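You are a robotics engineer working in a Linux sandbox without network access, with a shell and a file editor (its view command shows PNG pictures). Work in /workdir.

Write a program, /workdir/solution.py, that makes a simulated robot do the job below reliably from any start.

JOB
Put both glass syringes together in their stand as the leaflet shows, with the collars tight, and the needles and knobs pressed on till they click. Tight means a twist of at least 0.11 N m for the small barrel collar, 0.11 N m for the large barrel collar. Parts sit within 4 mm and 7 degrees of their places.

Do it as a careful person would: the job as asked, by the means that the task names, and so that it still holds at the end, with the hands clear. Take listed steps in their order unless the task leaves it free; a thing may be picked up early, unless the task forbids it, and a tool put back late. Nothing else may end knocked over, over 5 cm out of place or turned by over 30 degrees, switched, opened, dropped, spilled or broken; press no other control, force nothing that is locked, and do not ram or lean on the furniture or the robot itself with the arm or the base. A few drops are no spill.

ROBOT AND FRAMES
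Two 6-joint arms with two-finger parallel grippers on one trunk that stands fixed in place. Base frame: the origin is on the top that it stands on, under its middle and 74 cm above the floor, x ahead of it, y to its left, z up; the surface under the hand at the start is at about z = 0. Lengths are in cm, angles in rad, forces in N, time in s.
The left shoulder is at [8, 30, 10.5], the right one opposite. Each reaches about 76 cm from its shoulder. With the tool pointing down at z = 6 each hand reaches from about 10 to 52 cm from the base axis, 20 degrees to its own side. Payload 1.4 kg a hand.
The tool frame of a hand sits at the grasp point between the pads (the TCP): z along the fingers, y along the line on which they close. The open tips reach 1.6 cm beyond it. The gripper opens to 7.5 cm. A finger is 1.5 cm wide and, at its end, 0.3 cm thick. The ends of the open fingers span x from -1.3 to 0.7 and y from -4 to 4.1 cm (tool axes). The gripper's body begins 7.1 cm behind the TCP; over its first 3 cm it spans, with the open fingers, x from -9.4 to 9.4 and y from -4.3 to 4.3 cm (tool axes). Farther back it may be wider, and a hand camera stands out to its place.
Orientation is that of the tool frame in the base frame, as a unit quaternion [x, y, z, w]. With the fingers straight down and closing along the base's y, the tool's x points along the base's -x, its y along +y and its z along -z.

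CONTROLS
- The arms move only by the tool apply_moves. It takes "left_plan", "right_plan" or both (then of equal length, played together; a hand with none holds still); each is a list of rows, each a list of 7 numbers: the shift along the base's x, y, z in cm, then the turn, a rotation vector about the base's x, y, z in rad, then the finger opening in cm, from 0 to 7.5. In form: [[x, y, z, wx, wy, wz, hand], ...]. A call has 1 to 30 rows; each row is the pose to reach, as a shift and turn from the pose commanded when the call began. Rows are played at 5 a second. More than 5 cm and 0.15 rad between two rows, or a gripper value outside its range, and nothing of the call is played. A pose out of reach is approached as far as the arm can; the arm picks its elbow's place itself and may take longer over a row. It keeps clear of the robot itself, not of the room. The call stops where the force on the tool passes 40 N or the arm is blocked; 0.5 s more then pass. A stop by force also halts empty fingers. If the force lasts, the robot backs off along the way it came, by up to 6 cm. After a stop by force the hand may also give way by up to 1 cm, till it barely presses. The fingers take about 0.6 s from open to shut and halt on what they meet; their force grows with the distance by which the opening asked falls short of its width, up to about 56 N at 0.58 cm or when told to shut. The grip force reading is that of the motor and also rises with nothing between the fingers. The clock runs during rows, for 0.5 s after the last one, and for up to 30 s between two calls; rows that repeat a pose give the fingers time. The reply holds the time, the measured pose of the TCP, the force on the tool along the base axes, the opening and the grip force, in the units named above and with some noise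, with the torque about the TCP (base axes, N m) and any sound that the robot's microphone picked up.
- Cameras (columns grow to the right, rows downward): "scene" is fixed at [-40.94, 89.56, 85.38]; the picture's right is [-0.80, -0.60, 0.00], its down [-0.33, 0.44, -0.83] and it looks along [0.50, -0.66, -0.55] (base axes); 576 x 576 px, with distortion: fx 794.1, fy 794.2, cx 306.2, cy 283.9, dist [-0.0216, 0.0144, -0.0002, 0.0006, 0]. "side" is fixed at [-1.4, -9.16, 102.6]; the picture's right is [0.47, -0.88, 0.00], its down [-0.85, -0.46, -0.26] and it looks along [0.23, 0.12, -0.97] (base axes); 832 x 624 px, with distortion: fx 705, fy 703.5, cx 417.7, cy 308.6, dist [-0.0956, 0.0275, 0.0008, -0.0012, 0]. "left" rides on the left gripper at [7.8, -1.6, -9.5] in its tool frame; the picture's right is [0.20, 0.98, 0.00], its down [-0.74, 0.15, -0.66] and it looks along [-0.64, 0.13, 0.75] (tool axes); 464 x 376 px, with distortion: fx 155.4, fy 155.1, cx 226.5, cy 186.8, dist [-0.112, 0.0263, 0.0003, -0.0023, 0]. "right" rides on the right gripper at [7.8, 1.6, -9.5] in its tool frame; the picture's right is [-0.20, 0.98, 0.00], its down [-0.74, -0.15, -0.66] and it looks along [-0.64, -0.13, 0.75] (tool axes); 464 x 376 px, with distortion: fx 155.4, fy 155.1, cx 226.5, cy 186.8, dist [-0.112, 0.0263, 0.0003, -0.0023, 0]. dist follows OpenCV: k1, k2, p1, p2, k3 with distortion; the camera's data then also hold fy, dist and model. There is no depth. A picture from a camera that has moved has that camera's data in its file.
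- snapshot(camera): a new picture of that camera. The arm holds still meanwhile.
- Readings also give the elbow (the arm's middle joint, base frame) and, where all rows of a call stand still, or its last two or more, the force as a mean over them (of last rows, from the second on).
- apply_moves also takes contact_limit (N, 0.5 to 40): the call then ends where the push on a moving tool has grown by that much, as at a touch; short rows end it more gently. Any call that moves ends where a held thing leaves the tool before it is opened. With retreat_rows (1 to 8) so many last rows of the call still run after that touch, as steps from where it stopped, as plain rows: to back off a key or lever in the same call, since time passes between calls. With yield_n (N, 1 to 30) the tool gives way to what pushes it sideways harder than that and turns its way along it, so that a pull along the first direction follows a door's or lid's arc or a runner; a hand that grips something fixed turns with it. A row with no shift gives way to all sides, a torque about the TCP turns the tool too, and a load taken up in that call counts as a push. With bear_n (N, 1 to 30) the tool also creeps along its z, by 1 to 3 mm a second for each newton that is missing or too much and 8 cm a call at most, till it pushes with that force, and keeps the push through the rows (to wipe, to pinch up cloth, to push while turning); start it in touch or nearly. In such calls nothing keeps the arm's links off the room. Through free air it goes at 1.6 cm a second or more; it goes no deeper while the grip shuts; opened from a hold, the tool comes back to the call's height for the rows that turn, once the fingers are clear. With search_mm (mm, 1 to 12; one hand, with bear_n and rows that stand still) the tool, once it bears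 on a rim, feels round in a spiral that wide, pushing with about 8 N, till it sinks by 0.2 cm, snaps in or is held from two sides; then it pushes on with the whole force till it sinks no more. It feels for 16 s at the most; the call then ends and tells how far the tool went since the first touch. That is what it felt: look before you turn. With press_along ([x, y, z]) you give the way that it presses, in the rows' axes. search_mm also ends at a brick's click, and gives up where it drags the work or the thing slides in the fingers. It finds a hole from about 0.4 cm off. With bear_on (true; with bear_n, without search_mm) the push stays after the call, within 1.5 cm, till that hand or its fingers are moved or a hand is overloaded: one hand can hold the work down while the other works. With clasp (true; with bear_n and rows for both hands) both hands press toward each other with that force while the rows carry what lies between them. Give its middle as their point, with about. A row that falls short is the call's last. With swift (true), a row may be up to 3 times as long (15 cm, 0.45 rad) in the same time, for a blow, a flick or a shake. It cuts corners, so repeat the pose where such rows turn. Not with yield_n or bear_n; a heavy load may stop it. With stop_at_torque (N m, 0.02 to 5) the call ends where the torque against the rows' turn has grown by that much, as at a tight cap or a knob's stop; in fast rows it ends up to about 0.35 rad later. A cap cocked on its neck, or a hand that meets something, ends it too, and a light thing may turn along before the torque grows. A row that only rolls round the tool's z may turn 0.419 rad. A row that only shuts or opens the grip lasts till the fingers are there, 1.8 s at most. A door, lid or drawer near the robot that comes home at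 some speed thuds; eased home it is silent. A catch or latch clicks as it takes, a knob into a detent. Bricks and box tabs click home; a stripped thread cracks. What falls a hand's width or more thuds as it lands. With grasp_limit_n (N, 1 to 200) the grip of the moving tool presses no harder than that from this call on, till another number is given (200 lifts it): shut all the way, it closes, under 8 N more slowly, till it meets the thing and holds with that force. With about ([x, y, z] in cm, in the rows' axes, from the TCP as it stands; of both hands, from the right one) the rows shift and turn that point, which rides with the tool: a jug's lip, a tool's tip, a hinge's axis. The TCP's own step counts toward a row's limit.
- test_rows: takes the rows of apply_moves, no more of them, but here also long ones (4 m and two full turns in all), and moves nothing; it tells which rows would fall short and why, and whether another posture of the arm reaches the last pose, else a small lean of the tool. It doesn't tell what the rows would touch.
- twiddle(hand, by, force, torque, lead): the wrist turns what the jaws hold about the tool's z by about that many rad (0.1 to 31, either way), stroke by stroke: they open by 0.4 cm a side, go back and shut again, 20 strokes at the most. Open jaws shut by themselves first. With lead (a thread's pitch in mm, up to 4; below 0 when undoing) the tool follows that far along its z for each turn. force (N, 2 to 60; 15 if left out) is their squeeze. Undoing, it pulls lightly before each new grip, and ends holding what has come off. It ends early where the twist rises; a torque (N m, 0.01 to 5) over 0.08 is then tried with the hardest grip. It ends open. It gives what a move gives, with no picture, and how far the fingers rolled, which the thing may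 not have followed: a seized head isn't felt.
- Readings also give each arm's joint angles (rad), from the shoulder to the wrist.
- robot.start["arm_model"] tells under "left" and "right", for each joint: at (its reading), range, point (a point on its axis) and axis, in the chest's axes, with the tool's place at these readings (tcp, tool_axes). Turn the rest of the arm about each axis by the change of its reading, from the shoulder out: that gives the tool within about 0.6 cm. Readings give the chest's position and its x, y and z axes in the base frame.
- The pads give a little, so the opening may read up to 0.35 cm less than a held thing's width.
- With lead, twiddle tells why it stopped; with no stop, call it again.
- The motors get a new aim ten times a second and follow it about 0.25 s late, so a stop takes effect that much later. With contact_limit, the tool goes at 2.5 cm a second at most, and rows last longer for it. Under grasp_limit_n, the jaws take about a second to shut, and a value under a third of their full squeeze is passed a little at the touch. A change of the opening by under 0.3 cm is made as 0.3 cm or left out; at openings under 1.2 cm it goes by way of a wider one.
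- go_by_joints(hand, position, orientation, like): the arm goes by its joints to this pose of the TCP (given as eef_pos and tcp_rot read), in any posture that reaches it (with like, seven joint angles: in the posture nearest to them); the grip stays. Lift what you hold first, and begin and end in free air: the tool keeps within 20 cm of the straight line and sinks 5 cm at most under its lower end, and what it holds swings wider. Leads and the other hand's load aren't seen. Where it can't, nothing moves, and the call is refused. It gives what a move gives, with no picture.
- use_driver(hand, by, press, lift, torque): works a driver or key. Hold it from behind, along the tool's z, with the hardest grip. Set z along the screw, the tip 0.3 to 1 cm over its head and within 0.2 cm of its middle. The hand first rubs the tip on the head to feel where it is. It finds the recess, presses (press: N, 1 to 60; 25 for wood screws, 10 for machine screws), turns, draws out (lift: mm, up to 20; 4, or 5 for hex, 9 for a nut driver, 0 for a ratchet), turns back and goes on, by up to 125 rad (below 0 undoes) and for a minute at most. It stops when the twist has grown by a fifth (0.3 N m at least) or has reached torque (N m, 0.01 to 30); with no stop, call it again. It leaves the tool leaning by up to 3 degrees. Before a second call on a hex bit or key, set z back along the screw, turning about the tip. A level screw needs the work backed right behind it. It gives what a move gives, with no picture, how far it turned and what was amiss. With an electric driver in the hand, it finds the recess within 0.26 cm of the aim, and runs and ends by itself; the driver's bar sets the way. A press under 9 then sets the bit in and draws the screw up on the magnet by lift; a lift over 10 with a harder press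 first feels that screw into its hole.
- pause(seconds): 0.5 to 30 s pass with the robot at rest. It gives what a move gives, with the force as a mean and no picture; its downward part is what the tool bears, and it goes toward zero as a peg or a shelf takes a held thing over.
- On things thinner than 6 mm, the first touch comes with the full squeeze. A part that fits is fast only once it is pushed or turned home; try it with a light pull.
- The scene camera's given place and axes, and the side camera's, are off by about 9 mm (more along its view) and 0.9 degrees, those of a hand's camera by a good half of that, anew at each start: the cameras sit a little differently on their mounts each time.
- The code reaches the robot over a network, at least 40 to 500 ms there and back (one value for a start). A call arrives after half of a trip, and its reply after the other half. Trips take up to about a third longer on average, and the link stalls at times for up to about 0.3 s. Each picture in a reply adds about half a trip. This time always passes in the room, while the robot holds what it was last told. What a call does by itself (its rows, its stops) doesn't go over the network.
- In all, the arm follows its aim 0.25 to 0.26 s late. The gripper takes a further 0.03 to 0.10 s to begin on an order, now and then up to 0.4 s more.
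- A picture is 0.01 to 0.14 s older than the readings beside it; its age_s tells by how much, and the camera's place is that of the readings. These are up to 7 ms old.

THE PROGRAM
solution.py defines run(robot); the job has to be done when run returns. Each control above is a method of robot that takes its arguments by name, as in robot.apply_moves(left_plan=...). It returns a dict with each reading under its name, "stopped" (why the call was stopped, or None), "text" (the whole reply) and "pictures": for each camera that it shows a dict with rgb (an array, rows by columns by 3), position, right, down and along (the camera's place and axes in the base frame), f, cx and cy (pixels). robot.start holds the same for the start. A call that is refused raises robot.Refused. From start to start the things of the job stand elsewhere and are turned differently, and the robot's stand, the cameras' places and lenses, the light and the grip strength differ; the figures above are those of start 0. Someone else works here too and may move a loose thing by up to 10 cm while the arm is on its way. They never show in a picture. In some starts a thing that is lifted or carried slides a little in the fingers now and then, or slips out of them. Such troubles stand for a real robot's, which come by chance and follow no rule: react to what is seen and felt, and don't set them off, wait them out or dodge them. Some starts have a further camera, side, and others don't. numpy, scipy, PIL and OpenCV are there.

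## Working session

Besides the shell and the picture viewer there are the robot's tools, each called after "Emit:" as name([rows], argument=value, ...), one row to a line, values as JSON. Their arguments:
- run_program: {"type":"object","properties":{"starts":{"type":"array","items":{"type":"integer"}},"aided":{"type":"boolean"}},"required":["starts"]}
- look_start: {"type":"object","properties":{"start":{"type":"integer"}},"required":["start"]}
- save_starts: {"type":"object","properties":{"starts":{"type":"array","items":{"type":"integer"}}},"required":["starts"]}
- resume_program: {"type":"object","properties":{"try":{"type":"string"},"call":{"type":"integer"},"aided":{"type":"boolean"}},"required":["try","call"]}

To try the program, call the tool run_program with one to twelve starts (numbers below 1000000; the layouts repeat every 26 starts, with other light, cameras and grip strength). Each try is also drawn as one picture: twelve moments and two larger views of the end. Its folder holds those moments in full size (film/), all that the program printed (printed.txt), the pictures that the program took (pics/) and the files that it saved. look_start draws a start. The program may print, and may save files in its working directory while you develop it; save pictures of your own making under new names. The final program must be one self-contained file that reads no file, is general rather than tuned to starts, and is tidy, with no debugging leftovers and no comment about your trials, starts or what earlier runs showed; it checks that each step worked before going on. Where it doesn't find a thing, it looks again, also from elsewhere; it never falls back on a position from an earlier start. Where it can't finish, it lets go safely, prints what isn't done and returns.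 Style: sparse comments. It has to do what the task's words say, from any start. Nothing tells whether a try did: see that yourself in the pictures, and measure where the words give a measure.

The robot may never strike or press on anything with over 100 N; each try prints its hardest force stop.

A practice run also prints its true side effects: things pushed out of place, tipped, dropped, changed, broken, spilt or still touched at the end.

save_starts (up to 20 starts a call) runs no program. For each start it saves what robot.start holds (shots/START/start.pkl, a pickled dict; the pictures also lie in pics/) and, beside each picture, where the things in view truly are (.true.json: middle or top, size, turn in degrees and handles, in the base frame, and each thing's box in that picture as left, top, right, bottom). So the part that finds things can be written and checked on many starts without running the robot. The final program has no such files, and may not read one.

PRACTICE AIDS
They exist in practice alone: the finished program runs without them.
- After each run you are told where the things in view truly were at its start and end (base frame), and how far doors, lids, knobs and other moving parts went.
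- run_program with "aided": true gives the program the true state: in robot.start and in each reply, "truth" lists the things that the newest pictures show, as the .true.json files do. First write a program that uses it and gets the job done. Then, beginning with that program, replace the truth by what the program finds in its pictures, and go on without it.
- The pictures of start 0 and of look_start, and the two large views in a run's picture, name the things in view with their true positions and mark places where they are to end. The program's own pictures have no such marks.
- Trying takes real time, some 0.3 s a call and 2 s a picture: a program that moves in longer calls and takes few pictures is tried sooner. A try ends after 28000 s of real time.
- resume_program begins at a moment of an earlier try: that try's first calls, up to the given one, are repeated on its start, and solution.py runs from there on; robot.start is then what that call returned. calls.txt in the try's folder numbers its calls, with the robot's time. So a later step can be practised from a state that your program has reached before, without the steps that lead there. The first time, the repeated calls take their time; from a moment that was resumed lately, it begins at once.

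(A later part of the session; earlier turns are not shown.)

```bash
cd /workdir; wc -l src/*.py dev/hook.py; grep -n "^class \|^def " solution.py | awk -F'[ (:]' '{print $3}' | sort | uniq -d; tail -30 src/f_rig.py
```

```text
  120 src/a_kin.py
   88 src/b_space.py
  266 src/c_arm.py
  225 src/d_things.py
  128 src/e_view.py
  100 src/e_wfit.py
  146 src/e_xmap.py
  139 src/f_rig.py
  194 src/g_eyes.py
  225 src/h_hands.py
  150 src/i_job.py
   95 dev/hook.py
 1876 total
note
run
                break
            if may_ask and not other.held:
                self.park(other)
        else:
            arm.shunned.append(goal)
            raise Trouble('no clear way for the %s hand' % arm.hand)
        links = np.vstack([np.linspace(a, b, 3 + int(abs(b - a).max() / .03))[1:] for a, b in zip(way, way[1:])])
        stopped = self.follow(arm, links, 2.6 if arm.held else 3.6)
        if stopped or norm(arm.pose()[0] - arm.pose(goal)[0]) > 2:
            arm.shunned.append(goal)
            raise Trouble('the %s hand was held up: %s' % (arm.hand, stopped))

    def make_way(self, arm, links):
        other = self.arms[OTHER[arm.hand]]
        if not other.held and mutual_gap(arm.spheres(links), other.spheres()).min() < 3:
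            self.park(other)

    def park(self, arm):
        """Raises the hand over its own side of the table."""
        turn, r, z = np.array(list(itertools.product(SIDE[arm.hand] * vec(.6, .3, 0, -.2), (24, 29), (25, 29)))).T
        links = arm.reach(pivot(arm.hand) * [1, 1, 0] + np.c_[r * np.cos(turn), r * np.sin(turn), z], aim(turn, 45 * DEG))
        best = links[np.argmax(np.minimum(self.space(arm).gap(links), 4) + SIDE[arm.hand] * turn - .01 * r)]
        if abs(best - arm.links).max() > .1:
            self.travel(arm, best, may_ask=False)

    def unfold(self):
        """Leans both arms back from where they start, clear of whatever stands on the table."""
        for arm in self.arms.values():
            self.follow(arm, arm.links - np.linspace(.1, 1, 10)[:, None] * vec(0, .45, 0, 0, 0, 0), 3)
            self.park(arm)
```

```bash
cd /workdir; ls; wc -l src/*.py dev/hook.py; cat build.sh; cat src/a_kin.py src/b_space.py src/c_arm.py
```

```text
__pycache__
build.sh
dev
pics
runs
shots
solution.py
src
start0
v
  120 src/a_kin.py
   88 src/b_space.py
  266 src/c_arm.py
  225 src/d_things.py
  128 src/e_view.py
  100 src/e_wfit.py
  146 src/e_xmap.py
  139 src/f_rig.py
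  194 src/g_eyes.py
  225 src/h_hands.py
  150 src/i_job.py
   95 dev/hook.py
 1876 total
#!/bin/bash
# build.sh            -> final ; build.sh "{cfg}" -> with development hooks
cd /workdir
if [ -z "$1" ]; then cat src/*.py > solution.py; else
python3 - "$1" <<'P'
import sys,glob
open('solution.py','w').write(''.join(open(f).read() for f in sorted(glob.glob('src/*.py')))+open('dev/hook.py').read().replace('__CFG__',sys.argv[1]))
P
fi
python3 -m py_compile solution.py && wc -l solution.py
"""Assembles two glass syringes in their stand with two arms and their hand cameras (cm, rad, N)."""
import collections
import copy
import functools
import itertools
import math

import cv2
import numpy as np
from scipy.linalg import block_diag
from scipy.sparse.csgraph import dijkstra
from scipy.spatial.transform import Rotation

DEG = math.pi / 180
UP = np.array([0.0, 0.0, 1.0])
SIDE = {'left': 1, 'right': -1}
OTHER = {'left': 'right', 'right': 'left'}


class Trouble(Exception):
    """A step did not work; it may be tried again."""


def note(*words):
    pass


# ---------------------------------------------------------------- geometry

def vec(*x):
    return np.array(x, float)


def norm(v):
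    return np.linalg.norm(v, axis=-1)


def unit(v):
    return v / (norm(v)[..., None] + 1e-12)


def wrap(a):
    return (a + math.pi) % (2 * math.pi) - math.pi


def exp_rot(w):
    return cv2.Rodrigues(np.asarray(w, float))[0]


def log_rot(R):
    return Rotation.from_matrix(R).as_rotvec()


def rot(axis, angle):
    """Rotation about a base axis; angle may be an array."""
    c, s = np.cos(angle), np.sin(angle)
    i, j = (axis + 1) % 3, (axis + 2) % 3
    R = np.zeros(np.shape(angle) + (3, 3))
    R[..., axis, axis] = 1
    R[..., i, i] = R[..., j, j] = c
    R[..., j, i], R[..., i, j] = s, -s
    return R


DOWN = np.diag([-1.0, 1.0, -1.0])


def aim(heading, tilt):
    """Tool axes with the fingers tilted from straight down toward a heading, closing level."""
    return rot(2, heading) @ rot(1, -np.asarray(tilt)) @ DOWN


# ---------------------------------------------------------------- arm kinematics

UPPER_ARM, FOREARM, WRIST_LINK, ELBOW_BEND = 26.403, 25.224, 7.398, 0.2402
TOOL = vec(4.4, 0, 16.631)
JOINT_LOW = {'left': vec(-3.019, -1.536, .035, -1.536, -1.536, -2.059),
             'right': vec(-2.583, -1.536, .035, -1.536, -1.536, -2.059)}
JOINT_HIGH = {'left': vec(2.583, 2.059, 3.054, 1.536, 1.536, 2.059),
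              'right': vec(3.019, 2.059, 3.054, 1.536, 1.536, 2.059)}


def pivot(hand):
    return vec(6, 30 * SIDE[hand], 10.5)


def bearing(hand, p):
    return np.arctan2(p[..., 1] - pivot(hand)[1], p[..., 0] - pivot(hand)[0])


def chain(hand, q):
    """Shoulder, elbow, forearm end, wrist centre, TCP, tool axes and wrist-link axes."""
    turn = rot(2, q[..., 0])
    shoulder = pivot(hand) + 2 * turn[..., 0]
    elbow = shoulder + UPPER_ARM * (turn @ rot(1, q[..., 1]))[..., 2]
    fore = elbow + FOREARM * (turn @ rot(1, q[..., 1] + q[..., 2] - ELBOW_BEND))[..., 2]
    link = turn @ rot(1, q[..., 1] + q[..., 2] + q[..., 3] - math.pi)
    wrist = fore - WRIST_LINK * link[..., 2]
    R = link @ rot(0, q[..., 4]) @ rot(2, q[..., 5]) @ DOWN
    return shoulder, elbow, fore, wrist, wrist + R @ TOOL, R, link


def forward(hand, q):
    return chain(hand, q)[4:6]


def inverse(hand, p, R):
    """Elbow-up joint angles, NaN where out of reach."""
    w = p - R @ TOOL - pivot(hand)
    turn = np.arctan2(w[..., 1], w[..., 0])
    M = rot(2, -turn) @ R @ DOWN
    pitch = np.arctan2(M[..., 0, 2], M[..., 2, 2])
    r = np.hypot(w[..., 0], w[..., 1]) - 2 + WRIST_LINK * np.sin(pitch)
    z = w[..., 2] + WRIST_LINK * np.cos(pitch)
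    k = (r * r + z * z - UPPER_ARM ** 2 - FOREARM ** 2) / (2 * UPPER_ARM * FOREARM)
    bend = np.arccos(np.where(abs(k) < 1, k, np.nan))
    lift = np.arctan2(r, z) - np.arctan2(FOREARM * np.sin(bend), UPPER_ARM + FOREARM * k)
    elbow = bend + ELBOW_BEND
    return np.stack([turn, lift, elbow, pitch + math.pi - lift - elbow,
                     np.arcsin(np.clip(-M[..., 1, 2], -1, 1)), np.arctan2(M[..., 1, 0], M[..., 1, 1])], -1)


# ---------------------------------------------------------------- the robot's body as spheres

def finger_spheres():
    profile = [(1.4, -.4, .4, .35), (.9, -.75, .6, .4), (.3, -1.15, .6, .5), (-.5, -1.65, .55, .7), (-1.5, -2.3, .45, 1.0),
               (-2.6, -3.1, .3, 1.4), (-3.8, -4.6, .2, 1.9), (-5.2, -8.3, .3, 2.3), (-6.6, -8.3, .6, 2.3)]
    return np.array([(x, t / 2, z, t / 2) for z, far, near, t in profile
                     for x in np.linspace(far, near, 2 + int((near - far) / max(.7, t)))])


FINGER = finger_spheres()
PALM = np.array([(x, y, -8.4, 1.3) for x in np.linspace(-8.1, 0, 5) for y in np.linspace(-3.6, 3.6, 4)]
                + [(-4.4, 0, z, 3.0) for z in (-11, -13.5, -16)])
CAMERA = np.array([(8.5, -1.75, -10.3, 1.9)] + [(x, -.135 * (x + 4.4), -11.3, .7) for x in (0, 2, 4, 6)])
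TIPS = np.r_[FINGER[:, 2] > -2, FINGER[:, 2] > -2]
N_HAND = 2 * len(FINGER) + len(PALM) + len(CAMERA)
N_ARM = 17


def body(hand, q, opening, load=np.zeros((0, 4))):
    """Spheres [x, y, z, r] of a load given in tool axes, the hand and the arm, in this order."""
    shoulder, elbow, fore, wrist, p, R, link = chain(hand, q)
    finger = FINGER + [0, opening / 2, 0, 0]
    local = np.vstack([load, finger, finger * [1, -1, 1, 1], PALM, CAMERA * [1, SIDE[hand], 1, 1]])
    root = elbow - 6 * (rot(2, q[..., 0]) @ rot(1, q[..., 1] + q[..., 2]))[..., 0]
    x = link[..., 0]
    arm = [(wrist + 5.5 * x, 3.3), (wrist + 7.5 * x, 3.3), (fore, 3.9), ((fore + wrist) / 2 + 3.5 * x, 2.6), (elbow, 4.8)]
    arm += [(root + (fore - root) * t, 4.4 if t < .2 else 3.2) for t in np.linspace(.1, .85, 6)]
    arm += [(shoulder + (elbow - shoulder) * t, 3.6) for t in np.linspace(.1, .85, 6)]
    centres = np.concatenate([local[:, :3] @ np.swapaxes(R, -1, -2) + p[..., None, :],
                              np.stack([c for c, _ in arm], -2)], -2)
    radii = np.broadcast_to(np.r_[local[:, 3], [r for _, r in arm]], centres.shape[:-1])
    return np.concatenate([centres, radii[..., None]], -1)


def segment_gap(S, a, b):
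    d = (b - a)[..., None, :]
    v = S[..., :3] - a[..., None, :]
    t = np.clip((v * d).sum(-1) / (d * d).sum(-1), 0, 1)
    return norm(v - t[..., None] * d) - S[..., 3]


def own_gap(hand, q, S):
    """Room between the spheres S and the arm's own upper part, the feet and the mast."""
    shoulder, elbow = chain(hand, q)[:2]
    H, foot = S[..., :-N_ARM, :], pivot(hand) * [1, 1, 0]
    return np.minimum.reduce([
        segment_gap(H, shoulder, elbow).min(-1) - 3.8,
        segment_gap(H, foot, foot + 7 * UP).min(-1) - 4.6,
        segment_gap(S, foot * [1, -1, 1], foot * [1, -1, 1] + 11 * UP).min(-1) - 4.6,
        segment_gap(S, vec(0, 0, 0), vec(0, 0, 7)).min(-1) - 4.7,
        segment_gap(S, vec(0, 0, 8), vec(-22, 0, 60)).min(-1) - 2.5])


def mutual_gap(S, T):
    """Least distance between each set of spheres in S and the one set T."""
    a, b = S.astype(np.float32), T.astype(np.float32)
    d = (a[..., :3] ** 2).sum(-1)[..., None] + (b[:, :3] ** 2).sum(-1) - 2 * a[..., :3] @ b[:, :3].T
    return ((np.sqrt(np.maximum(d, 0)) - b[:, 3]).min(-1) - a[..., 3]).min(-1)


# ---------------------------------------------------------------- upright solids

def box(x, y, z0, z1, hx, hy, yaw=0.0):
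    return [x, y, z0, z1, hx, hy, 0.0, yaw]


def cylinder(x, y, z0, z1, r):
    return [x, y, z0, z1, 0.0, 0.0, r, 0.0]


def placed(solids, pose):
    S = np.array(solids, float)
    S[:, :2] = S[:, :2] @ rot(2, pose[2])[:2, :2].T + pose[:2]
    S[:, 7] += pose[2]
    return S


def solid_gaps(P, solids):
    """Signed distances [..., solid] of points from the solids."""
    P, S = P.astype(np.float32), solids.astype(np.float32)
    dx, dy = P[..., :1] - S[:, 0], P[..., 1:2] - S[:, 1]
    c, s = np.cos(S[:, 7]), np.sin(S[:, 7])
    u, v = abs(dx * c + dy * s) - S[:, 4], abs(dy * c - dx * s) - S[:, 5]
    a = np.sqrt(np.maximum(u, 0) ** 2 + np.maximum(v, 0) ** 2) + np.minimum(np.maximum(u, v), 0) - S[:, 6]
    b = abs(P[..., 2:3] - (S[:, 2] + S[:, 3]) / 2) - (S[:, 3] - S[:, 2]) / 2
    return np.sqrt(np.maximum(a, 0) ** 2 + np.maximum(b, 0) ** 2) + np.minimum(np.maximum(a, b), 0)


# ---------------------------------------------------------------- what is believed, and the arms

class Belief:
    """Joint Gaussian over the arms' errors and the places of the things."""

    def __init__(self):
        self.x, self.P = np.zeros(0), np.zeros((0, 0))

    def add(self, mean, spread):
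        where = slice(len(self.x), len(self.x) + len(mean))
        self.x, self.P = np.r_[self.x, mean], np.pad(self.P, (0, len(mean)))
        self.reset(where, mean, spread)
        return where

    def reset(self, where, mean, spread):
        self.x[where] = mean
        self.P[where, :] = self.P[:, where] = 0
        self.loosen(where, spread)

    def loosen(self, where, spread):
        spread = np.asarray(spread, float)
        self.P[where, where] += np.diag(spread ** 2) if spread.ndim == 1 else spread @ spread.T

    def fade(self, where, keep, spread):
        self.x[where] *= keep
        self.P[where, :] *= keep
        self.P[:, where] *= keep
        self.loosen(where, spread * math.sqrt(1 - keep ** 2))

    def save(self):
        return self.x.copy(), self.P.copy()

    def restore(self, saved):
        self.x, self.P = saved[0].copy(), saved[1].copy()


# Joint offsets (6), foot shift (3) and tilt (2), flex per N m (4), first joint's play, camera shift (3) and turn (3).
ERROR_MEAN = np.r_[np.zeros(11), vec(.05, .05, .27, .65, -.11) * DEG, np.zeros(6)]
ERROR_SPREAD = np.r_[vec(.8, .7, .7, 2.5, 2, 2.5) * DEG, .9, .5, .5, vec(.4, 1.2, .02, .05, .08, .25, .03) * DEG,
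                     .7, .7, .7, vec(.5, .5, .5) * DEG]
JITTER = np.full(6, .06 * DEG)
JOINT_STIFFNESS = vec(80, 80, 80, 14, 12, 12)
NO_LOAD = np.zeros((0, 4))


def joint_lines(hand, q):
    """Axis and a point of each joint, [..., 6, 3]."""
    shoulder, elbow, fore, wrist, _, R, link = chain(hand, q)
    side = link[..., 1]
    return (np.stack([0 * side + UP, side, side, side, link[..., 0], -R[..., 2]], -2),
            np.stack([0 * side + pivot(hand), shoulder, elbow, fore, wrist, wrist], -2))


def joint_torques(hand, q, point, force):
    axes, origins = joint_lines(hand, q)
    return (np.cross(point[..., None, :] - origins, force) * axes).sum(-1) / 100


def weight_torques(hand, q):
    """Of joints 2 to 5."""
    shoulder, elbow, fore, wrist, _, R, _ = chain(hand, q)
    axes, origins = joint_lines(hand, q)
    masses = vec(1.2, 1.0, .45, 1.0) * .0981
    centres = np.stack([(shoulder + elbow) / 2, (elbow + fore) / 2, (fore + wrist) / 2, wrist + R @ vec(.3, 0, 6.2)], -2)
    beyond = np.triu(np.ones((4, 4))) * masses
    lever = beyond @ centres - beyond.sum(1)[:, None] * origins[..., 1:5, :]
    return (np.cross(lever, -UP) * axes[..., 1:5, :]).sum(-1)


class Arm:
    """Motor angles are what the robot reads; link angles are where the arm truly is."""

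    def __init__(self, hand, belief, start):
        self.hand, self.belief = hand, belief
        self.where, self.jitter = belief.add(ERROR_MEAN, ERROR_SPREAD), belief.add(np.zeros(6), JITTER)
        self.motors, self.play = None, 0.0
        self.opening, self.load, self.held = 7.5, NO_LOAD, None
        self.push, self.strain, self.shunned = np.zeros(6), np.zeros(4), []
        self.read(start)
        picture = start['pictures'][hand]
        p, R = forward(hand, self.motors)
        self.lens_place, self.lens_axes = (picture['position'] - p) @ R, R.T @ picture_axes(picture)

    def read(self, reply):
        j, s = reply[self.hand + '_joint angles'], SIDE[self.hand]
        rough = vec(-s * j[0], j[1], j[3], j[4], s * (j[5] - math.pi / 2), s * j[6])
        fine = inverse(self.hand, vec(*reply[self.hand + '_eef_pos']), forward(self.hand, rough)[1])
        q = fine if np.all(abs(fine - rough) < .02) else rough
        if self.motors is not None:
            self.play = self.play_at(q[0])
            self.belief.fade(self.jitter, math.exp(-math.sqrt(norm(q - self.motors))), JITTER)
        self.motors = q
        self.width = reply[self.hand + '_opening']
        self.force = vec(*reply[self.hand + '_ft_force'])
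        self.torque = vec(*reply[self.hand + '_wrist_torque'])

    def play_at(self, turn):
        return float(np.clip(self.play + (turn - self.motors[0]) / (.11 * DEG), -1, 1))

    @property
    def error(self):
        return self.belief.x[self.where]

    def footing(self):
        T, foot = exp_rot(np.r_[self.error[9:11], 0]), pivot(self.hand) * [1, 1, 0]
        return T, foot - T @ foot + self.error[6:9]

    def slack(self, links, play):
        """Link angles less motor angles."""
        d = np.zeros(np.shape(links)) + self.error[:6] + self.belief.x[self.jitter]
        d[..., 0] += self.error[15] * play
        d[..., 1:5] += self.error[11:15] * (weight_torques(self.hand, links) + self.strain)
        return d

    def to_links(self, motors, play):
        return motors + self.slack(motors + self.error[:6], play)

    def to_motors(self, links, play=0.0):
        return links - self.slack(links, play)

    @property
    def links(self):
        return self.to_links(self.motors, self.play)

    def pose(self, links=None):
        T, t = self.footing()
        p, R = forward(self.hand, self.links if links is None else links)
        return p @ T.T + t, T @ R

    def reach(self, p, R):
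        T, t = self.footing()
        return inverse(self.hand, (p - t) @ T, T.T @ R)

    def aimed(self, p, R):
        """The pose that would be read with the TCP truly at p, R."""
        links = self.reach(p, R)
        if self.leeway(links) < -.03:
            raise Trouble('a pose is out of the %s hand\'s reach' % self.hand)
        return forward(self.hand, self.to_motors(links, self.play_at(self.to_motors(links)[0])))

    def give(self, links, point, force):
        """How far the joints must be asked beyond where they are to press down on the point."""
        return joint_torques(self.hand, links, point, -force * UP) / JOINT_STIFFNESS

    def dislike(self, links):
        """Cost of a posture: a wrist turned far, a joint near its end, or one like a posture that failed."""
        cost = .35 * abs(links[..., 4]) + .25 * abs(links[..., 5]) + 6 * np.maximum(.2 - self.leeway(links), 0)
        for failed in self.shunned:
            cost = cost + 2 * np.exp(-(norm(links - failed) / .4) ** 2)
        return np.nan_to_num(cost, nan=99)

    def leeway(self, links):
        """Angle left to the nearest joint limit."""
        q = self.to_motors(links)
        return np.nan_to_num(np.minimum(q - JOINT_LOW[self.hand], JOINT_HIGH[self.hand] - q).min(-1), nan=-9)

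    def spheres(self, links=None, opening=None, load=None):
        S = body(self.hand, self.links if links is None else links, self.opening if opening is None else opening,
                 self.load if load is None else load)
        T, t = self.footing()
        S[..., :3] = S[..., :3] @ T.T + t
        return S

    def motors_of(self, picture):
        R = picture_axes(picture) @ self.lens_axes.T
        q = inverse(self.hand, picture['position'] - R @ self.lens_place, R)
        return q if np.all(abs(q - self.motors) < .05) else self.motors

    def lens(self, links):
        """True place and axes of the hand's camera."""
        p, R = self.pose(links)
        return p + R @ (self.lens_place + self.error[16:19]), R @ exp_rot(self.error[19:22]) @ self.lens_axes

    def frame(self):
        return self.pose()

    def jacobian(self, point, links=None, play=None, lens=False):
        """Shift of a point riding on the tool or on its camera, and its turn, for each term of the belief."""
        links, play = (self.links, self.play) if links is None else (links, play)
        axes, origins = joint_lines(self.hand, links)
        full = np.zeros((6, len(self.belief.x)))
        J = full[:, self.where]
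        J[:, :6] = full[:, self.jitter] = np.c_[np.cross(axes, point - origins), axes].T
        J[:3, 6:9] = np.eye(3)
        J[:3, 9:11], J[3:5, 9:11] = np.cross(np.eye(3)[:2], point - pivot(self.hand) * [1, 1, 0]).T, np.eye(2)
        J[:, 11:15] = J[:, 1:5] * weight_torques(self.hand, links)
        J[:, 15] = J[:, 0] * play
        if lens:
            J[:, 16:] = about(np.kron(np.eye(2), self.pose(links)[1]), point - self.lens(links)[0])
        return full


def about(J, lever):
    """The same shifts and turns, told of a point that lies lever away."""
    return np.vstack([J[:3] + np.cross(J[3:].T, lever).T, J[3:]])


def picture_axes(picture):
    u, _, v = np.linalg.svd(np.array([picture['right'], picture['down'], picture['along']], float).T)
    return u @ v


# ---------------------------------------------------------------- free space and paths

JOINT_COST = vec(36, 34, 30, 24, 20, 14)


class Space:
    """Room for one arm among named solids. Fingertips and load may touch the soft ones."""

    def __init__(self, arm, solids, other=None, soft=()):
        self.arm, self.other, self.soft = arm, other, soft
        self.solids = np.vstack(list(solids.values()))
        self.is_soft = np.concatenate([[name in soft] * len(s) for name, s in solids.items()]).astype(bool)

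    def gap(self, links, opening=None, load=None, leeway=.03):
        arm = self.arm
        load = arm.load if load is None else load
        out = np.full(links.shape[:-1], -9.0)
        ok = arm.leeway(links) > leeway
        if not ok.any():
            return out
        S = arm.spheres(links[ok], opening, load)
        tips = np.r_[np.ones(len(load), bool), TIPS, np.zeros(N_HAND + N_ARM - len(TIPS), bool)]
        G = solid_gaps(S[..., :3], self.solids)
        G[:, tips[:, None] & self.is_soft] = 99
        gap = np.minimum((G.min(-1) - S[..., 3]).min(-1), 2 * own_gap(arm.hand, links[ok], S) - 1)
        if self.other is not None:
            gap = np.minimum(gap, mutual_gap(S, self.other) - 1)
        out[ok] = gap
        return out

    def route(self, start, goal, vias, room):
        """Shortest chain of straight joint moves, or None. Less room is accepted near tight ends."""
        ends = np.array([start, goal])
        tight, tips = self.gap(ends, leeway=-.2), self.arm.pose(ends)[0]

        def clear(a, b):
            links = a + np.linspace(0, 1, 2 + int(abs((b - a) * JOINT_COST).max() / 1.2))[:, None] * (b - a)
            away = norm(self.arm.pose(links)[0][:, None] - tips)
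            need = np.minimum((tight + .2 * np.maximum(away - 1.5, 0)).min(-1) - .3, room)
            return np.all(self.gap(links, leeway=min(.02, self.arm.leeway(start) - .01)) > need)

        if clear(start, goal):
            return [start, goal]
        nodes = np.vstack([ends, vias[self.gap(vias) > np.minimum(room, tight.min() + .5)]])
        cost = norm((nodes[:, None] - nodes) * JOINT_COST) + 4
        cost[0, 1] = cost[1, 0] = 0
        checked = set()
        for _ in range(700):
            before = dijkstra(cost, indices=1, return_predecessors=True)[1]
            if before[0] < 0:
                break
            way = [0]
            while way[-1] != 1:
                way.append(before[way[-1]])
            for a, b in zip(way, way[1:]):
                if (a, b) not in checked and not clear(nodes[a], nodes[b]):
                    cost[a, b] = cost[b, a] = 0
                    break
                checked.add((a, b))
            else:
                return [nodes[i] for i in way]
        return None
```

```bash
cd /workdir; cat src/d_things.py src/e_view.py src/e_wfit.py
```

```text
# ---------------------------------------------------------------- the things of the job

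SIZES = ('small', 'large')
SLOT = {'small': -5.0, 'large': 5.0}
BARREL_RADIUS = {'small': 1.0, 'large': 1.2}
BARREL_LENGTH = {'small': 7.4, 'large': 8.6}
PLUNGER_LENGTH = {'small': 9.2, 'large': 10.4}
SLEEVE_TOP, BARREL_SEAT, PLUNGER_SEAT, NOZZLE, NEEDLE_LENGTH = 11.8, 8.6, 1.3, 1.0, 6.3
COLLAR_HEIGHT, KNOB_HEIGHT = 1.3, 1.6


def rod(z0, z1, r):
    return cylinder(0, 0, z0, z1, r)


def ring(x, z, r):
    return cylinder(x, 0, z, z, r)


def shapes():
    """Opaque solids of each thing, and those that only show as edges."""
    R, H = BARREL_RADIUS, BARREL_LENGTH
    out = {
        'leaflet': ([box(0, z * .29, z, z + 4, 21, 9.65 - z * .29) for z in range(0, 26, 4)], []),
        'stand': ([box(0, 0, 0, 1.3, 11, 5), box(0, 0, 9, 9.6, 10.5, 2.23)] + [cylinder(x, 0, 1.3, 9, .56) for x in (-9.2, 9.2)]
                  + [cylinder(SLOT[s], 0, 9.6, SLEEVE_TOP, 1.9) for s in SIZES], [ring(SLOT[s], SLEEVE_TOP, R[s] + .03) for s in SIZES]),
        'barrel block': ([box(0, 0, 0, 3.4, 8, 2.5)], [ring(SLOT[s], 3.4, R[s] + .1) for s in SIZES]),
        'plunger block': ([box(0, 0, 0, 1.6, 8, 2.5)], [ring(SLOT[s], 1.6, R[s] - .15) for s in SIZES]),
        'needle block': ([box(0, 0, 0, 4.4, 6, 2.5)], [])}
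    for s in SIZES:
        out[s + ' barrel'] = ([rod(H[s] - 1.3, H[s], R[s]), rod(0, NOZZLE, .22)],
                              [rod(NOZZLE, H[s] - 1.3, R[s]), ring(0, H[s], R[s] - .2)])
        out[s + ' plunger'] = ([rod(0, 1.2, R[s] - .25), rod(1.2, PLUNGER_LENGTH[s], .25)], [])
        out[s + ' needle'] = ([rod(5.5, NEEDLE_LENGTH, .4)], [rod(0, 5.5, .3), ring(0, NEEDLE_LENGTH, .2)])
        out[s + ' collar'] = ([rod(0, COLLAR_HEIGHT, R[s] + .4)], [ring(0, COLLAR_HEIGHT, .35)])
        out[s + ' knob'] = ([rod(.7, KNOB_HEIGHT, 1.2), rod(0, .7, .5)], [])
    return out


BOX_EDGES = np.array([(a, b) for a, b in itertools.combinations(itertools.product((-1, 1), repeat=3), 2)
                      if np.sum(np.not_equal(a, b)) == 1], float)


def outline(solids, eye, step):
    """Points and tangents along the edges and silhouettes of solids that lie square to their frame."""
    P, T = [], []

    def line(a, b):
        n = int(norm(b - a) / step + .3)
        P.append(a + (np.arange(n)[:, None] + 1) / (n + 1) * (b - a))
        T.append(np.tile(unit(b - a), (n, 1)))

    for x, y, z0, z1, hx, hy, r, _ in solids:
        if r == 0:
            for a, b in BOX_EDGES * [hx, hy, (z1 - z0) / 2] + [x, y, (z0 + z1) / 2]:
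                line(a, b)
            continue
        d = eye[:2] - [x, y]
        toward, half = math.atan2(d[1], d[0]), math.acos(min(1, r / norm(d)))
        for a in (toward - half, toward + half):
            foot = vec(x + r * math.cos(a), y + r * math.sin(a), 0)
            line(foot + z0 * UP, foot + z1 * UP)
        axes = rot(2, np.linspace(0, 2 * math.pi, max(6, int(7 * r / step)), endpoint=False) + toward)
        for z in {z0, z1}:
            P.append(r * axes[..., 0] + [x, y, z])
            T.append(axes[..., 1])
    return np.vstack(P), np.vstack(T)


def hidden(P, eye, solids, skin=.04):
    """Whether solids that lie square to their frame stand between the points and the eye."""
    d = np.where(abs(eye - P) < 1e-9, 1e-9, eye - P)
    out = np.zeros(len(P), bool)
    for x, y, z0, z1, hx, hy, r, _ in solids:
        o, half = P - [x, y, (z0 + z1) / 2], vec(hx + r, hy + r, (z1 - z0) / 2) - skin
        a, b = (-half - o) / d, (half - o) / d
        enter, leave = np.maximum(np.minimum(a, b).max(1), 0), np.minimum(np.maximum(a, b).min(1), 1)
        if r:
            dd, od = (d[:, :2] ** 2).sum(1), (o * d)[:, :2].sum(1)
            root = np.sqrt(np.maximum(od * od - dd * ((o[:, :2] ** 2).sum(1) - (r - skin) ** 2), 0))
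            enter, leave = np.maximum(enter, (-od - root) / dd), np.minimum(leave, (-od + root) / dd)
        out |= leave > enter
    return out


def spread_of(side, up, lean, yaw=0.0):
    return vec(side, side, up, lean * DEG, lean * DEG, yaw * DEG)


class Thing:
    """A body whose pose is believed in the frame of its parent: the table (None), a thing or an arm."""

    def __init__(self, name, opaque, clear, belief):
        self.name, self.kind, self.size = name, name.split()[-1], name.split()[0]
        self.opaque, self.solids = np.array(opaque, float), np.array(opaque + clear, float)
        self.height = self.solids[:, 3].max()
        self.belief, self.where = belief, belief.add(np.zeros(6), np.zeros(6))
        self.parent, self.turn, self.found, self.ever_found = None, np.eye(3), False, False

    def base(self):
        return self.parent.frame() if self.parent else (np.zeros(3), np.eye(3))

    def frame(self):
        (p, R), x = self.base(), self.belief.x[self.where]
        return p + R @ x[:3], R @ exp_rot(x[3:]) @ self.turn

    def point(self, z, x=0.0):
        p, R = self.frame()
        return p + R @ vec(x, 0, z)

    @property
    def yaw(self):
        R = self.frame()[1]
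        return math.atan2(R[1, 0], R[0, 0])

    @property
    def root(self):
        """The thing on the table, or the arm, that carries it."""
        return self.parent.root if isinstance(self.parent, Thing) else self.parent or self

    @property
    def known(self):
        return self.found and (not isinstance(self.parent, Thing) or self.parent.known)

    def jacobian(self, point):
        J = self.parent.jacobian(point) if self.parent else np.zeros((6, len(self.belief.x)))
        J[:, self.where] += about(np.kron(np.eye(2), self.base()[1]), point - self.frame()[0])
        return J

    def put(self, parent, p, R, spread, pivot_z=0.0):
        """Believes it at the world pose p, R, carried by parent."""
        self.parent, self.found = parent, True
        origin, axes = self.base()
        self.turn = axes.T @ R
        self.belief.reset(self.where, np.r_[(p - origin) @ axes, 0, 0, 0], np.zeros(6))
        self.loosen(spread, pivot_z)

    def seat(self, parent, z, x, spread, pivot_z=0.0):
        self.put(parent, parent.point(z, x), parent.frame()[1], spread, pivot_z)

    def loosen(self, spread, pivot_z=0.0):
        """Adds doubt, told in its own axes about the point pivot_z up its axis."""
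        self.belief.loosen(self.where, np.kron(np.eye(2), self.turn) @ about(np.diag(spread), -pivot_z * UP))

    def upright(self):
        """Its solids in the world, with any lean left out."""
        S = self.solids[self.solids[:, 3] > self.solids[:, 2]]
        return placed(S + self.point(0)[2] * vec(0, 0, 1, 1, 0, 0, 0, 0), np.r_[self.point(self.height / 2)[:2], self.yaw])

    def spheres(self):
        """Of a round part, in the world."""
        return np.array([(*self.point(z), r) for _, _, z0, z1, _, _, r, _ in self.solids if z1 > z0
                         for z in np.linspace(z0 + min(r, (z1 - z0) / 2), z1 - min(r, (z1 - z0) / 2), 1 + int((z1 - z0) / 1.1))])


class Scene:
    def __init__(self, belief, wall):
        self.belief, self.wall, self.back, self.left = belief, wall, 66.0, 60.0
        self.things = {name: Thing(name, *shape, belief) for name, shape in shapes().items()}

    def __getitem__(self, name):
        return self.things[name]

    def known(self):
        return [thing for thing in self.things.values() if thing.known]

    def family(self, thing):
        """The thing and all that it carries."""
        return [thing] + [t for child in self.things.values() if child.parent is thing for t in self.family(child)]

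    def solids(self, without=()):
        out = {'table': [box(30, 0, -20, 0, 200, 200)],
               'walls': [box(0, self.wall - 50, 0, 200, 200, 50), box(self.back + 50, 0, 0, 200, 50, 200)]}
        if not self['leaflet'].found:
            out['unseen leaflet'] = [box(103, 0, 0, 200, 50, 200), box(95, 0, 0, 16, 50, 200)]
        if not all(self[name].found for name in ('stand', 'barrel block', 'plunger block')):
            out['unseen things'] = [box(43, 0, 0, 12, 23, 80), box(12, 0, 0, 12, 12, 19)]
        out.update({t.name: t.upright() for t in self.known() if isinstance(t.root, Thing)})
        return {name: np.array(solids, float) for name, solids in out.items() if name not in without}

    def hides(self, P, eye):
        out = np.zeros(len(P), bool)
        for thing in self.known():
            p, R = thing.frame()
            if thing.kind != 'leaflet':
                out |= hidden((P - p) @ R, (eye - p) @ R, thing.opaque)
        return out

    def edges(self, view, things):
        """For each thing, its edge points and tangents in the world that the view should show."""
        found = []
        for thing in things:
            p, R = thing.frame()
            P, T = outline(thing.solids, (view.eye - p) @ R, .02 * norm(view.eye - thing.point(thing.height / 2)))
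            P, T = P @ R.T + p, T @ R.T
            keep = view.sees(P)[0] & (norm(np.cross(T, unit(P - view.eye))) > .25)
            found.append((P[keep], T[keep]))
        P = np.vstack([P for P, _ in found])
        parts = np.split(~self.hides(P, view.eye), np.cumsum([len(P) for P, _ in found])[:-1])
        return [(P[keep], T[keep]) for (P, T), keep in zip(found, parts)]

    def fit(self, view, things):
        origins = [thing.point(thing.height / 2) for thing in things]

        def sample():
            view.place()
            parts = [view.edges(P, T, origin) for (P, T), origin in zip(self.edges(view, things), origins)]
            uv, normals = (np.vstack([part[k] for part in parts]) for k in (0, 1))
            return block_diag(*[part[2] for part in parts]), lambda reach: view.peaks(uv, normals, reach)

        view.place()
        K = np.vstack([thing.jacobian(origin) - view.jacobian(origin) for thing, origin in zip(things, origins)])
        noise = np.concatenate([np.repeat([.0015 * norm(origin - view.eye), .001], 3) for origin in origins])
        fit_edges(self.belief, K, noise, sample)
        view.place()

    def support(self, view, things):
        """For each thing, how surely the picture shows each of its edge points."""
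        out = []
        for P, T in self.edges(view, things):
            uv, normals, _ = view.edges(P, T, view.eye)
            out.append(assign(*view.peaks(uv, normals, 3), np.zeros(len(P)), .7)[1] if len(P) else np.zeros(0))
        return out


# ---------------------------------------------------------------- pictures

FINGER_HULL = np.array([(.9, 0, 1.6), (-.6, 0, 1.6), (.9, .35, 1.6), (-5, 0, -3.7), (1, 2.4, -4.6), (-9.4, 0, -5.5),
                        (1, 2.4, -7), (1, 0, -7)])
PALM_HULL = np.array(list(itertools.product((-9, 1), (-4.6, 4.6), (-6.3, -8.8))))
WRIST_HULL = np.array(list(itertools.product((-4.4, -1.4), (-3, 3), (-8, -15))))
TABLE_CELLS = np.array(list(itertools.product(np.arange(2, 60, 2.5), np.arange(-60, 56, 2.5), [0])))
TRUNK = np.array([(6, y, z, 4) for y in (-30, 30) for z in (3, 7, 11)] + [(0, 0, 3, 5)]
                 + [(-.42 * h, 0, 8 + h, 3) for h in np.arange(0, 40, 1.5)])


class View:
    """A hand camera's picture with the arm's state when it was taken."""

    def __init__(self, picture, arm, other):
        self.arm, self.motors, self.play, self.width = arm, arm.motors_of(picture), arm.play, arm.width
        self.other = other, other.motors, other.width
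        self.rgb = np.ascontiguousarray(picture['rgb'][..., :3])
        self.size = vec(*self.rgb.shape[1::-1])
        self.focal = vec(picture['f'], picture.get('fy', picture['f']))
        self.centre = vec(picture['cx'], picture['cy'])
        self.bend = vec(*picture.get('dist', np.zeros(5)))
        self.smooth = cv2.GaussianBlur(self.rgb.astype(np.float32), (0, 0), .6)
        self.place()
        self.mask_robot()

    def place(self):
        self.links = self.arm.to_links(self.motors, self.play)
        self.eye, self.axes = self.arm.lens(self.links)

    def jacobian(self, point):
        return self.arm.jacobian(point, self.links, self.play, lens=True)

    def pixels(self, X):
        z = np.maximum(X[..., 2], 1e-3)
        x, y = X[..., 0] / z, X[..., 1] / z
        r = np.minimum(x * x + y * y, 9)
        k1, k2, p1, p2, k3 = self.bend
        g = 1 + r * (k1 + r * (k2 + r * k3))
        return np.stack([x * g + 2 * p1 * x * y + p2 * (r + 2 * x * x),
                         y * g + p1 * (r + 2 * y * y) + 2 * p2 * x * y], -1) * self.focal + self.centre

    def project(self, P):
        return self.pixels((P - self.eye) @ self.axes)

    def bearings(self, uv):
        """Unit rays in the camera's own axes."""
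        X = np.c_[(uv - self.centre) / self.focal, np.ones(len(uv))]
        for _ in range(25):
            X[:, :2] += .7 * (uv - self.pixels(X)) / self.focal
        return unit(X)

    def mask_robot(self):
        """Draws how far each pixel is free of the robot."""
        other, motors, width = self.other
        S = np.vstack([other.spheres(other.to_links(motors, 0), width, NO_LOAD), self.arm.spheres(self.links)[-13:], TRUNK])
        ray, far = unit(S[:, :3] - self.eye), norm(S[:, :3] - self.eye)
        u = unit(np.cross(ray, self.axes[:, 0]))
        a = np.linspace(0, 2 * math.pi, 12)[:, None, None]
        wide = np.tan(np.arcsin(np.minimum((S[:, 3] + .4) / far, .9)))[:, None]
        rims = self.pixels((ray + wide * (np.cos(a) * u + np.sin(a) * np.cross(ray, u))) @ self.axes)
        self.depth = np.full(self.rgb.shape[:2], 1e3, np.float32)
        for i in np.argsort(-far):
            if ray[i] @ self.axes[:, 2] > .25:
                cv2.fillConvexPoly(self.depth, cv2.convexHull(rims[:, i].clip(-900, 1400).astype(np.int32)), far[i] - S[i, 3])
        p, R = self.arm.pose(self.links)
        cover = np.zeros(self.rgb.shape[:2], np.uint8)
        finger = FINGER_HULL + [0, self.width / 2, 0]
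        for corners in (finger, finger * [1, -1, 1], PALM_HULL, WRIST_HULL):
            cv2.fillConvexPoly(cover, cv2.convexHull(self.project(corners @ R.T + p).round().astype(np.int32)), 1)
        self.depth[cv2.dilate(cover, np.ones((7, 7))) > 0] = 0

    def sees(self, P, border=4):
        """Whether the points lie in the free part of the picture, and their pixels."""
        X = (P - self.eye) @ self.axes
        uv, far = self.pixels(X), norm(X)
        inside = (X[..., 2] > .42 * far) & np.all((uv > border) & (uv < self.size - 1 - border), -1)
        return inside & (self.at(self.depth, uv) > far), uv

    def at(self, image, uv):
        i = np.clip(uv + .5, 0, self.size - 1).astype(int)
        return image[i[..., 1], i[..., 0]]

    def peaks(self, uv, normals, reach, rising=False, keep=4):
        """Offsets and strengths of the clearest edges across each point; rising ones lead from dark to bright."""
        offsets = np.arange(-reach - 1, reach + 1.01, .5)
        line = uv[:, None] + offsets[:, None] * normals[:, None]
        maps = [(line + k * normals[:, None, ::-1] * [-1, 1]).astype(np.float32) for k in (-1, 0, 1)]
        S = sum(cv2.remap(self.smooth, m, None, cv2.INTER_CUBIC, borderMode=cv2.BORDER_REPLICATE) for m in maps) / 3
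        G = S[:, 2:] - S[:, :-2]
        G = np.where(S[:, :-2].max(2) < 130, G.max(2) - 6, 0) if rising else np.sqrt((G * G).mean(2) + 2 * G.var(2))
        a, b, c = G[:, :-2], G[:, 1:-1], G[:, 2:]
        places = offsets[2:-2] + .25 * (a - c) / np.minimum(a - 2 * b + c, -1e-6)
        strength = np.where((b > a) & (b >= c) & (b > 3), np.minimum(b / 25, 1), 0)
        best = np.argsort(-strength * b, 1)[:, :keep]
        return np.take_along_axis(places, best, 1), np.take_along_axis(strength, best, 1)

    def edges(self, P, T, origin):
        """Pixels and normals of edge points, and how far a shift or turn about origin moves them across."""
        uv = self.project(P)
        normals = unit(self.project(P + .02 * T) - uv)[:, ::-1] * [-1, 1]
        g = ((self.project(P[:, None] + 1e-3 * np.eye(3)) - uv[:, None]) * normals[:, None]).sum(-1) * 1e3
        return uv, normals, np.c_[g, np.cross(P - origin, g)]

    def features(self):
        grey = cv2.cvtColor(self.rgb, cv2.COLOR_RGB2GRAY)
        grey = np.clip(grey * (200.0 / max(np.percentile(grey, 90), 1)), 0, 255).astype(np.uint8)
        free = cv2.erode((self.depth > 500).astype(np.uint8), np.ones((15, 15)))
        points, looks = cv2.SIFT_create(contrastThreshold=.02).detectAndCompute(grey, free)
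        if len(points) < 2:
            return np.zeros((2, 3)), np.zeros((2, 128))
        return self.bearings(np.array([p.pt for p in points])), np.sqrt(looks / looks.sum(1, keepdims=True))

    def colours(self):
        """Per pixel: how surely it is not the blue table, how dark it is beside the table, and one."""
        rgb = self.smooth + 8
        tint, light = np.log(rgb[..., 2] / rgb[..., 0]), np.log(rgb[..., 0] + rgb[..., 1])
        seen, uv = self.sees(TABLE_CELLS)
        samples = self.at(tint, uv[seen])
        blue = np.median(samples[samples > .35]) if (samples > .35).sum() > 10 else .7
        table = np.clip((tint - .42 * blue) / (.2 * blue), 0, 1) * (rgb[..., 1] > rgb[..., 0] * 1.08) * (self.depth > 500)
        table = table.astype(np.float32)
        usual = (light * table).sum() / (table.sum() + 1)
        near = (cv2.GaussianBlur(light * table, (0, 0), 20) + .01 * usual) / (cv2.GaussianBlur(table, (0, 0), 20) + .01)
        return np.dstack([1 - table, np.clip(-2 * (light - near) - .3, 0, 1), np.ones_like(table)])


# ---------------------------------------------------------------- fitting the belief to pictures

FINGER_EDGES = np.array([(-.582, 0, 1.306, -4.273, .02, -3.697), (.756, 1.941, -4.339, .77, .76, -1.552),
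                         (.87, .482, -.596, .801, .191, 1.202)]).reshape(-1, 2, 3)
NEAR_FINGER_EDGES = np.array([(.715, 2.282, -6.792, .782, 2.206, -5.197), (.684, -2.41, -6.433, .668, -3.201, -6.445),
                              (.45, .119, 1.592, .048, .091, 1.59)]).reshape(-1, 2, 3)
WRIST_EDGES = np.array([(-3.192, 2.596, -10.066, -3.017, 2.528, -8.862), (-3.98, -2.784, -8.782, -3.861, -2.792, -9.934),
                        (.005, -.439, -7.112, -.092, -2.767, -7.073)]).reshape(-1, 2, 3)


def hand_edges(hand, width):
    """Points and tangents of the hand's silhouette in its own camera, in tool axes."""
    out = [0, width / 2, 0]
    near = np.vstack([(FINGER_EDGES + out)[[width > 3, True, True]], (NEAR_FINGER_EDGES + out)[[True, width > 3, width > 3]],
                      WRIST_EDGES[[True, True, width > 6]]])
    far = (FINGER_EDGES + out)[[width > 6, width > 3, width > 6], ::-1] * [1, -1, 1]
    ends = (np.vstack([near, far]) * [1, SIDE[hand], 1])[:, ::SIDE[hand]]
    P = [np.linspace(a, b, max(3, int(3 * norm(b - a)))) for a, b in ends]
    return np.vstack(P), np.repeat(unit(ends[:, 1] - ends[:, 0]), [len(p) for p in P], 0)


def assign(places, strength, expected, spread):
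    """Where each edge is taken to be, and how surely."""
    w = strength * np.exp(-.5 * ((places - expected[:, None]) / np.reshape(spread, (-1, 1))) ** 2)
    return (w * places).sum(1) / (w.sum(1) + 1e-9), w.sum(1) / (w.sum(1) + .15)


def fit_edges(belief, K, noise, sample, rising=False):
    """Updates the belief by edges. K gives the shifts and turns of bodies against the camera, noise what it
    leaves out; sample(reach) gives the edges' Jacobian in those terms and the candidates across them."""
    x0, C = belief.x.copy(), K @ belief.P @ K.T + np.diag(noise ** 2)
    z, g = np.zeros(len(K)), np.zeros(len(K))
    for share in (1, .5, .2):
        J, search = sample()
        if not len(J):
            return
        doubt = np.minimum(np.sqrt(((J @ C) * J).sum(1)), 6)
        places, strength = search(math.ceil(3 + 2 * share * doubt.max()))
        places = places + (J @ (K @ (belief.x - x0)))[:, None]
        for k in (1, .85, .7, .55, .45, .35):
            spread = .6 + share * k * doubt
            y, w = assign(places, strength, J @ z, spread)
            w = w / (2 * spread ** 2)
            H = J.T @ (J * w[:, None])
            M = np.linalg.inv(np.eye(len(K)) + H @ C)
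            g = M @ (J.T @ (w * y))
            z = C @ g
        belief.x = x0 + belief.P @ K.T @ g
    gain = belief.P @ K.T
    belief.P = belief.P - gain @ M @ H @ gain.T
    belief.P = (belief.P + belief.P.T) / 2


def fit_hand(view):
    """Finds how the camera sits on the hand."""
    arm = view.arm
    P, T = hand_edges(arm.hand, view.width)
    tcp = arm.pose(view.links)[0]

    def sample():
        view.place()
        p, R = arm.pose(view.links)
        uv, normals, J = view.edges(P @ R.T + p, T @ R.T, p)
        return J, lambda reach: view.peaks(uv, normals, reach, rising=True)

    fit_edges(arm.belief, arm.jacobian(tcp, view.links, view.play) - view.jacobian(tcp), np.repeat([.02, .001], 3), sample)


def match_views(views, belief):
    """Finds the arms' errors from features that several pictures share."""
    features, pairs = [view.features() for view in views], []
    for i, j in itertools.combinations(range(len(views)), 2):
        alike = features[i][1] @ features[j][1].T
        mate, top = alike.argmax(1), np.sort(alike, 1)[:, -2:]
        sure = (alike.argmax(0)[mate] == np.arange(len(mate))) & (1 - top[:, 1] < .6 * (1 - top[:, 0]))
        pairs += [(i, j, *features[i][0][k], *features[j][0][mate[k]]) for k in np.flatnonzero(sure)]
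    if len(pairs) < 20:
        return
    pairs = np.array(pairs)
    i, j = pairs[:, :2].astype(int).T
    crowd = np.bincount(i * len(views) + j)[i * len(views) + j]
    x0, P0 = belief.save()
    for spread in vec(5, 4, 3, 2, 1.5, 1, .7, .5, .4, .3, .3) * DEG:
        for view in views:
            view.place()
        eyes, axes = np.array([v.eye for v in views]), np.array([v.axes for v in views])
        K = np.array([v.jacobian(v.eye) for v in views])
        a, b = (axes[i] @ pairs[:, 2:5, None])[..., 0], (axes[j] @ pairs[:, 5:, None])[..., 0]
        base, n = eyes[j] - eyes[i], np.cross(a, b)
        scale = np.hypot(norm(np.cross(base, a)), norm(np.cross(base, b))) / math.sqrt(2) + 1e-6
        miss = (base * n).sum(1) / scale
        J = (np.einsum('na,nab->nb', np.c_[-n, np.cross(a, np.cross(b, base))], K[i])
             + np.einsum('na,nab->nb', np.c_[n, np.cross(b, np.cross(base, a))], K[j])) / scale[:, None]
        w = 1 / (1 + (miss / spread) ** 2 / 2) ** 2 / spread ** 2 / (3 + crowd / 15)
        belief.P = np.linalg.solve(np.eye(len(x0)) + P0 @ J.T @ (J * w[:, None]), P0)
        belief.x = x0 + belief.P @ J.T @ (w * (J @ (belief.x - x0) - miss))
    for view in views:
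        view.place()
```

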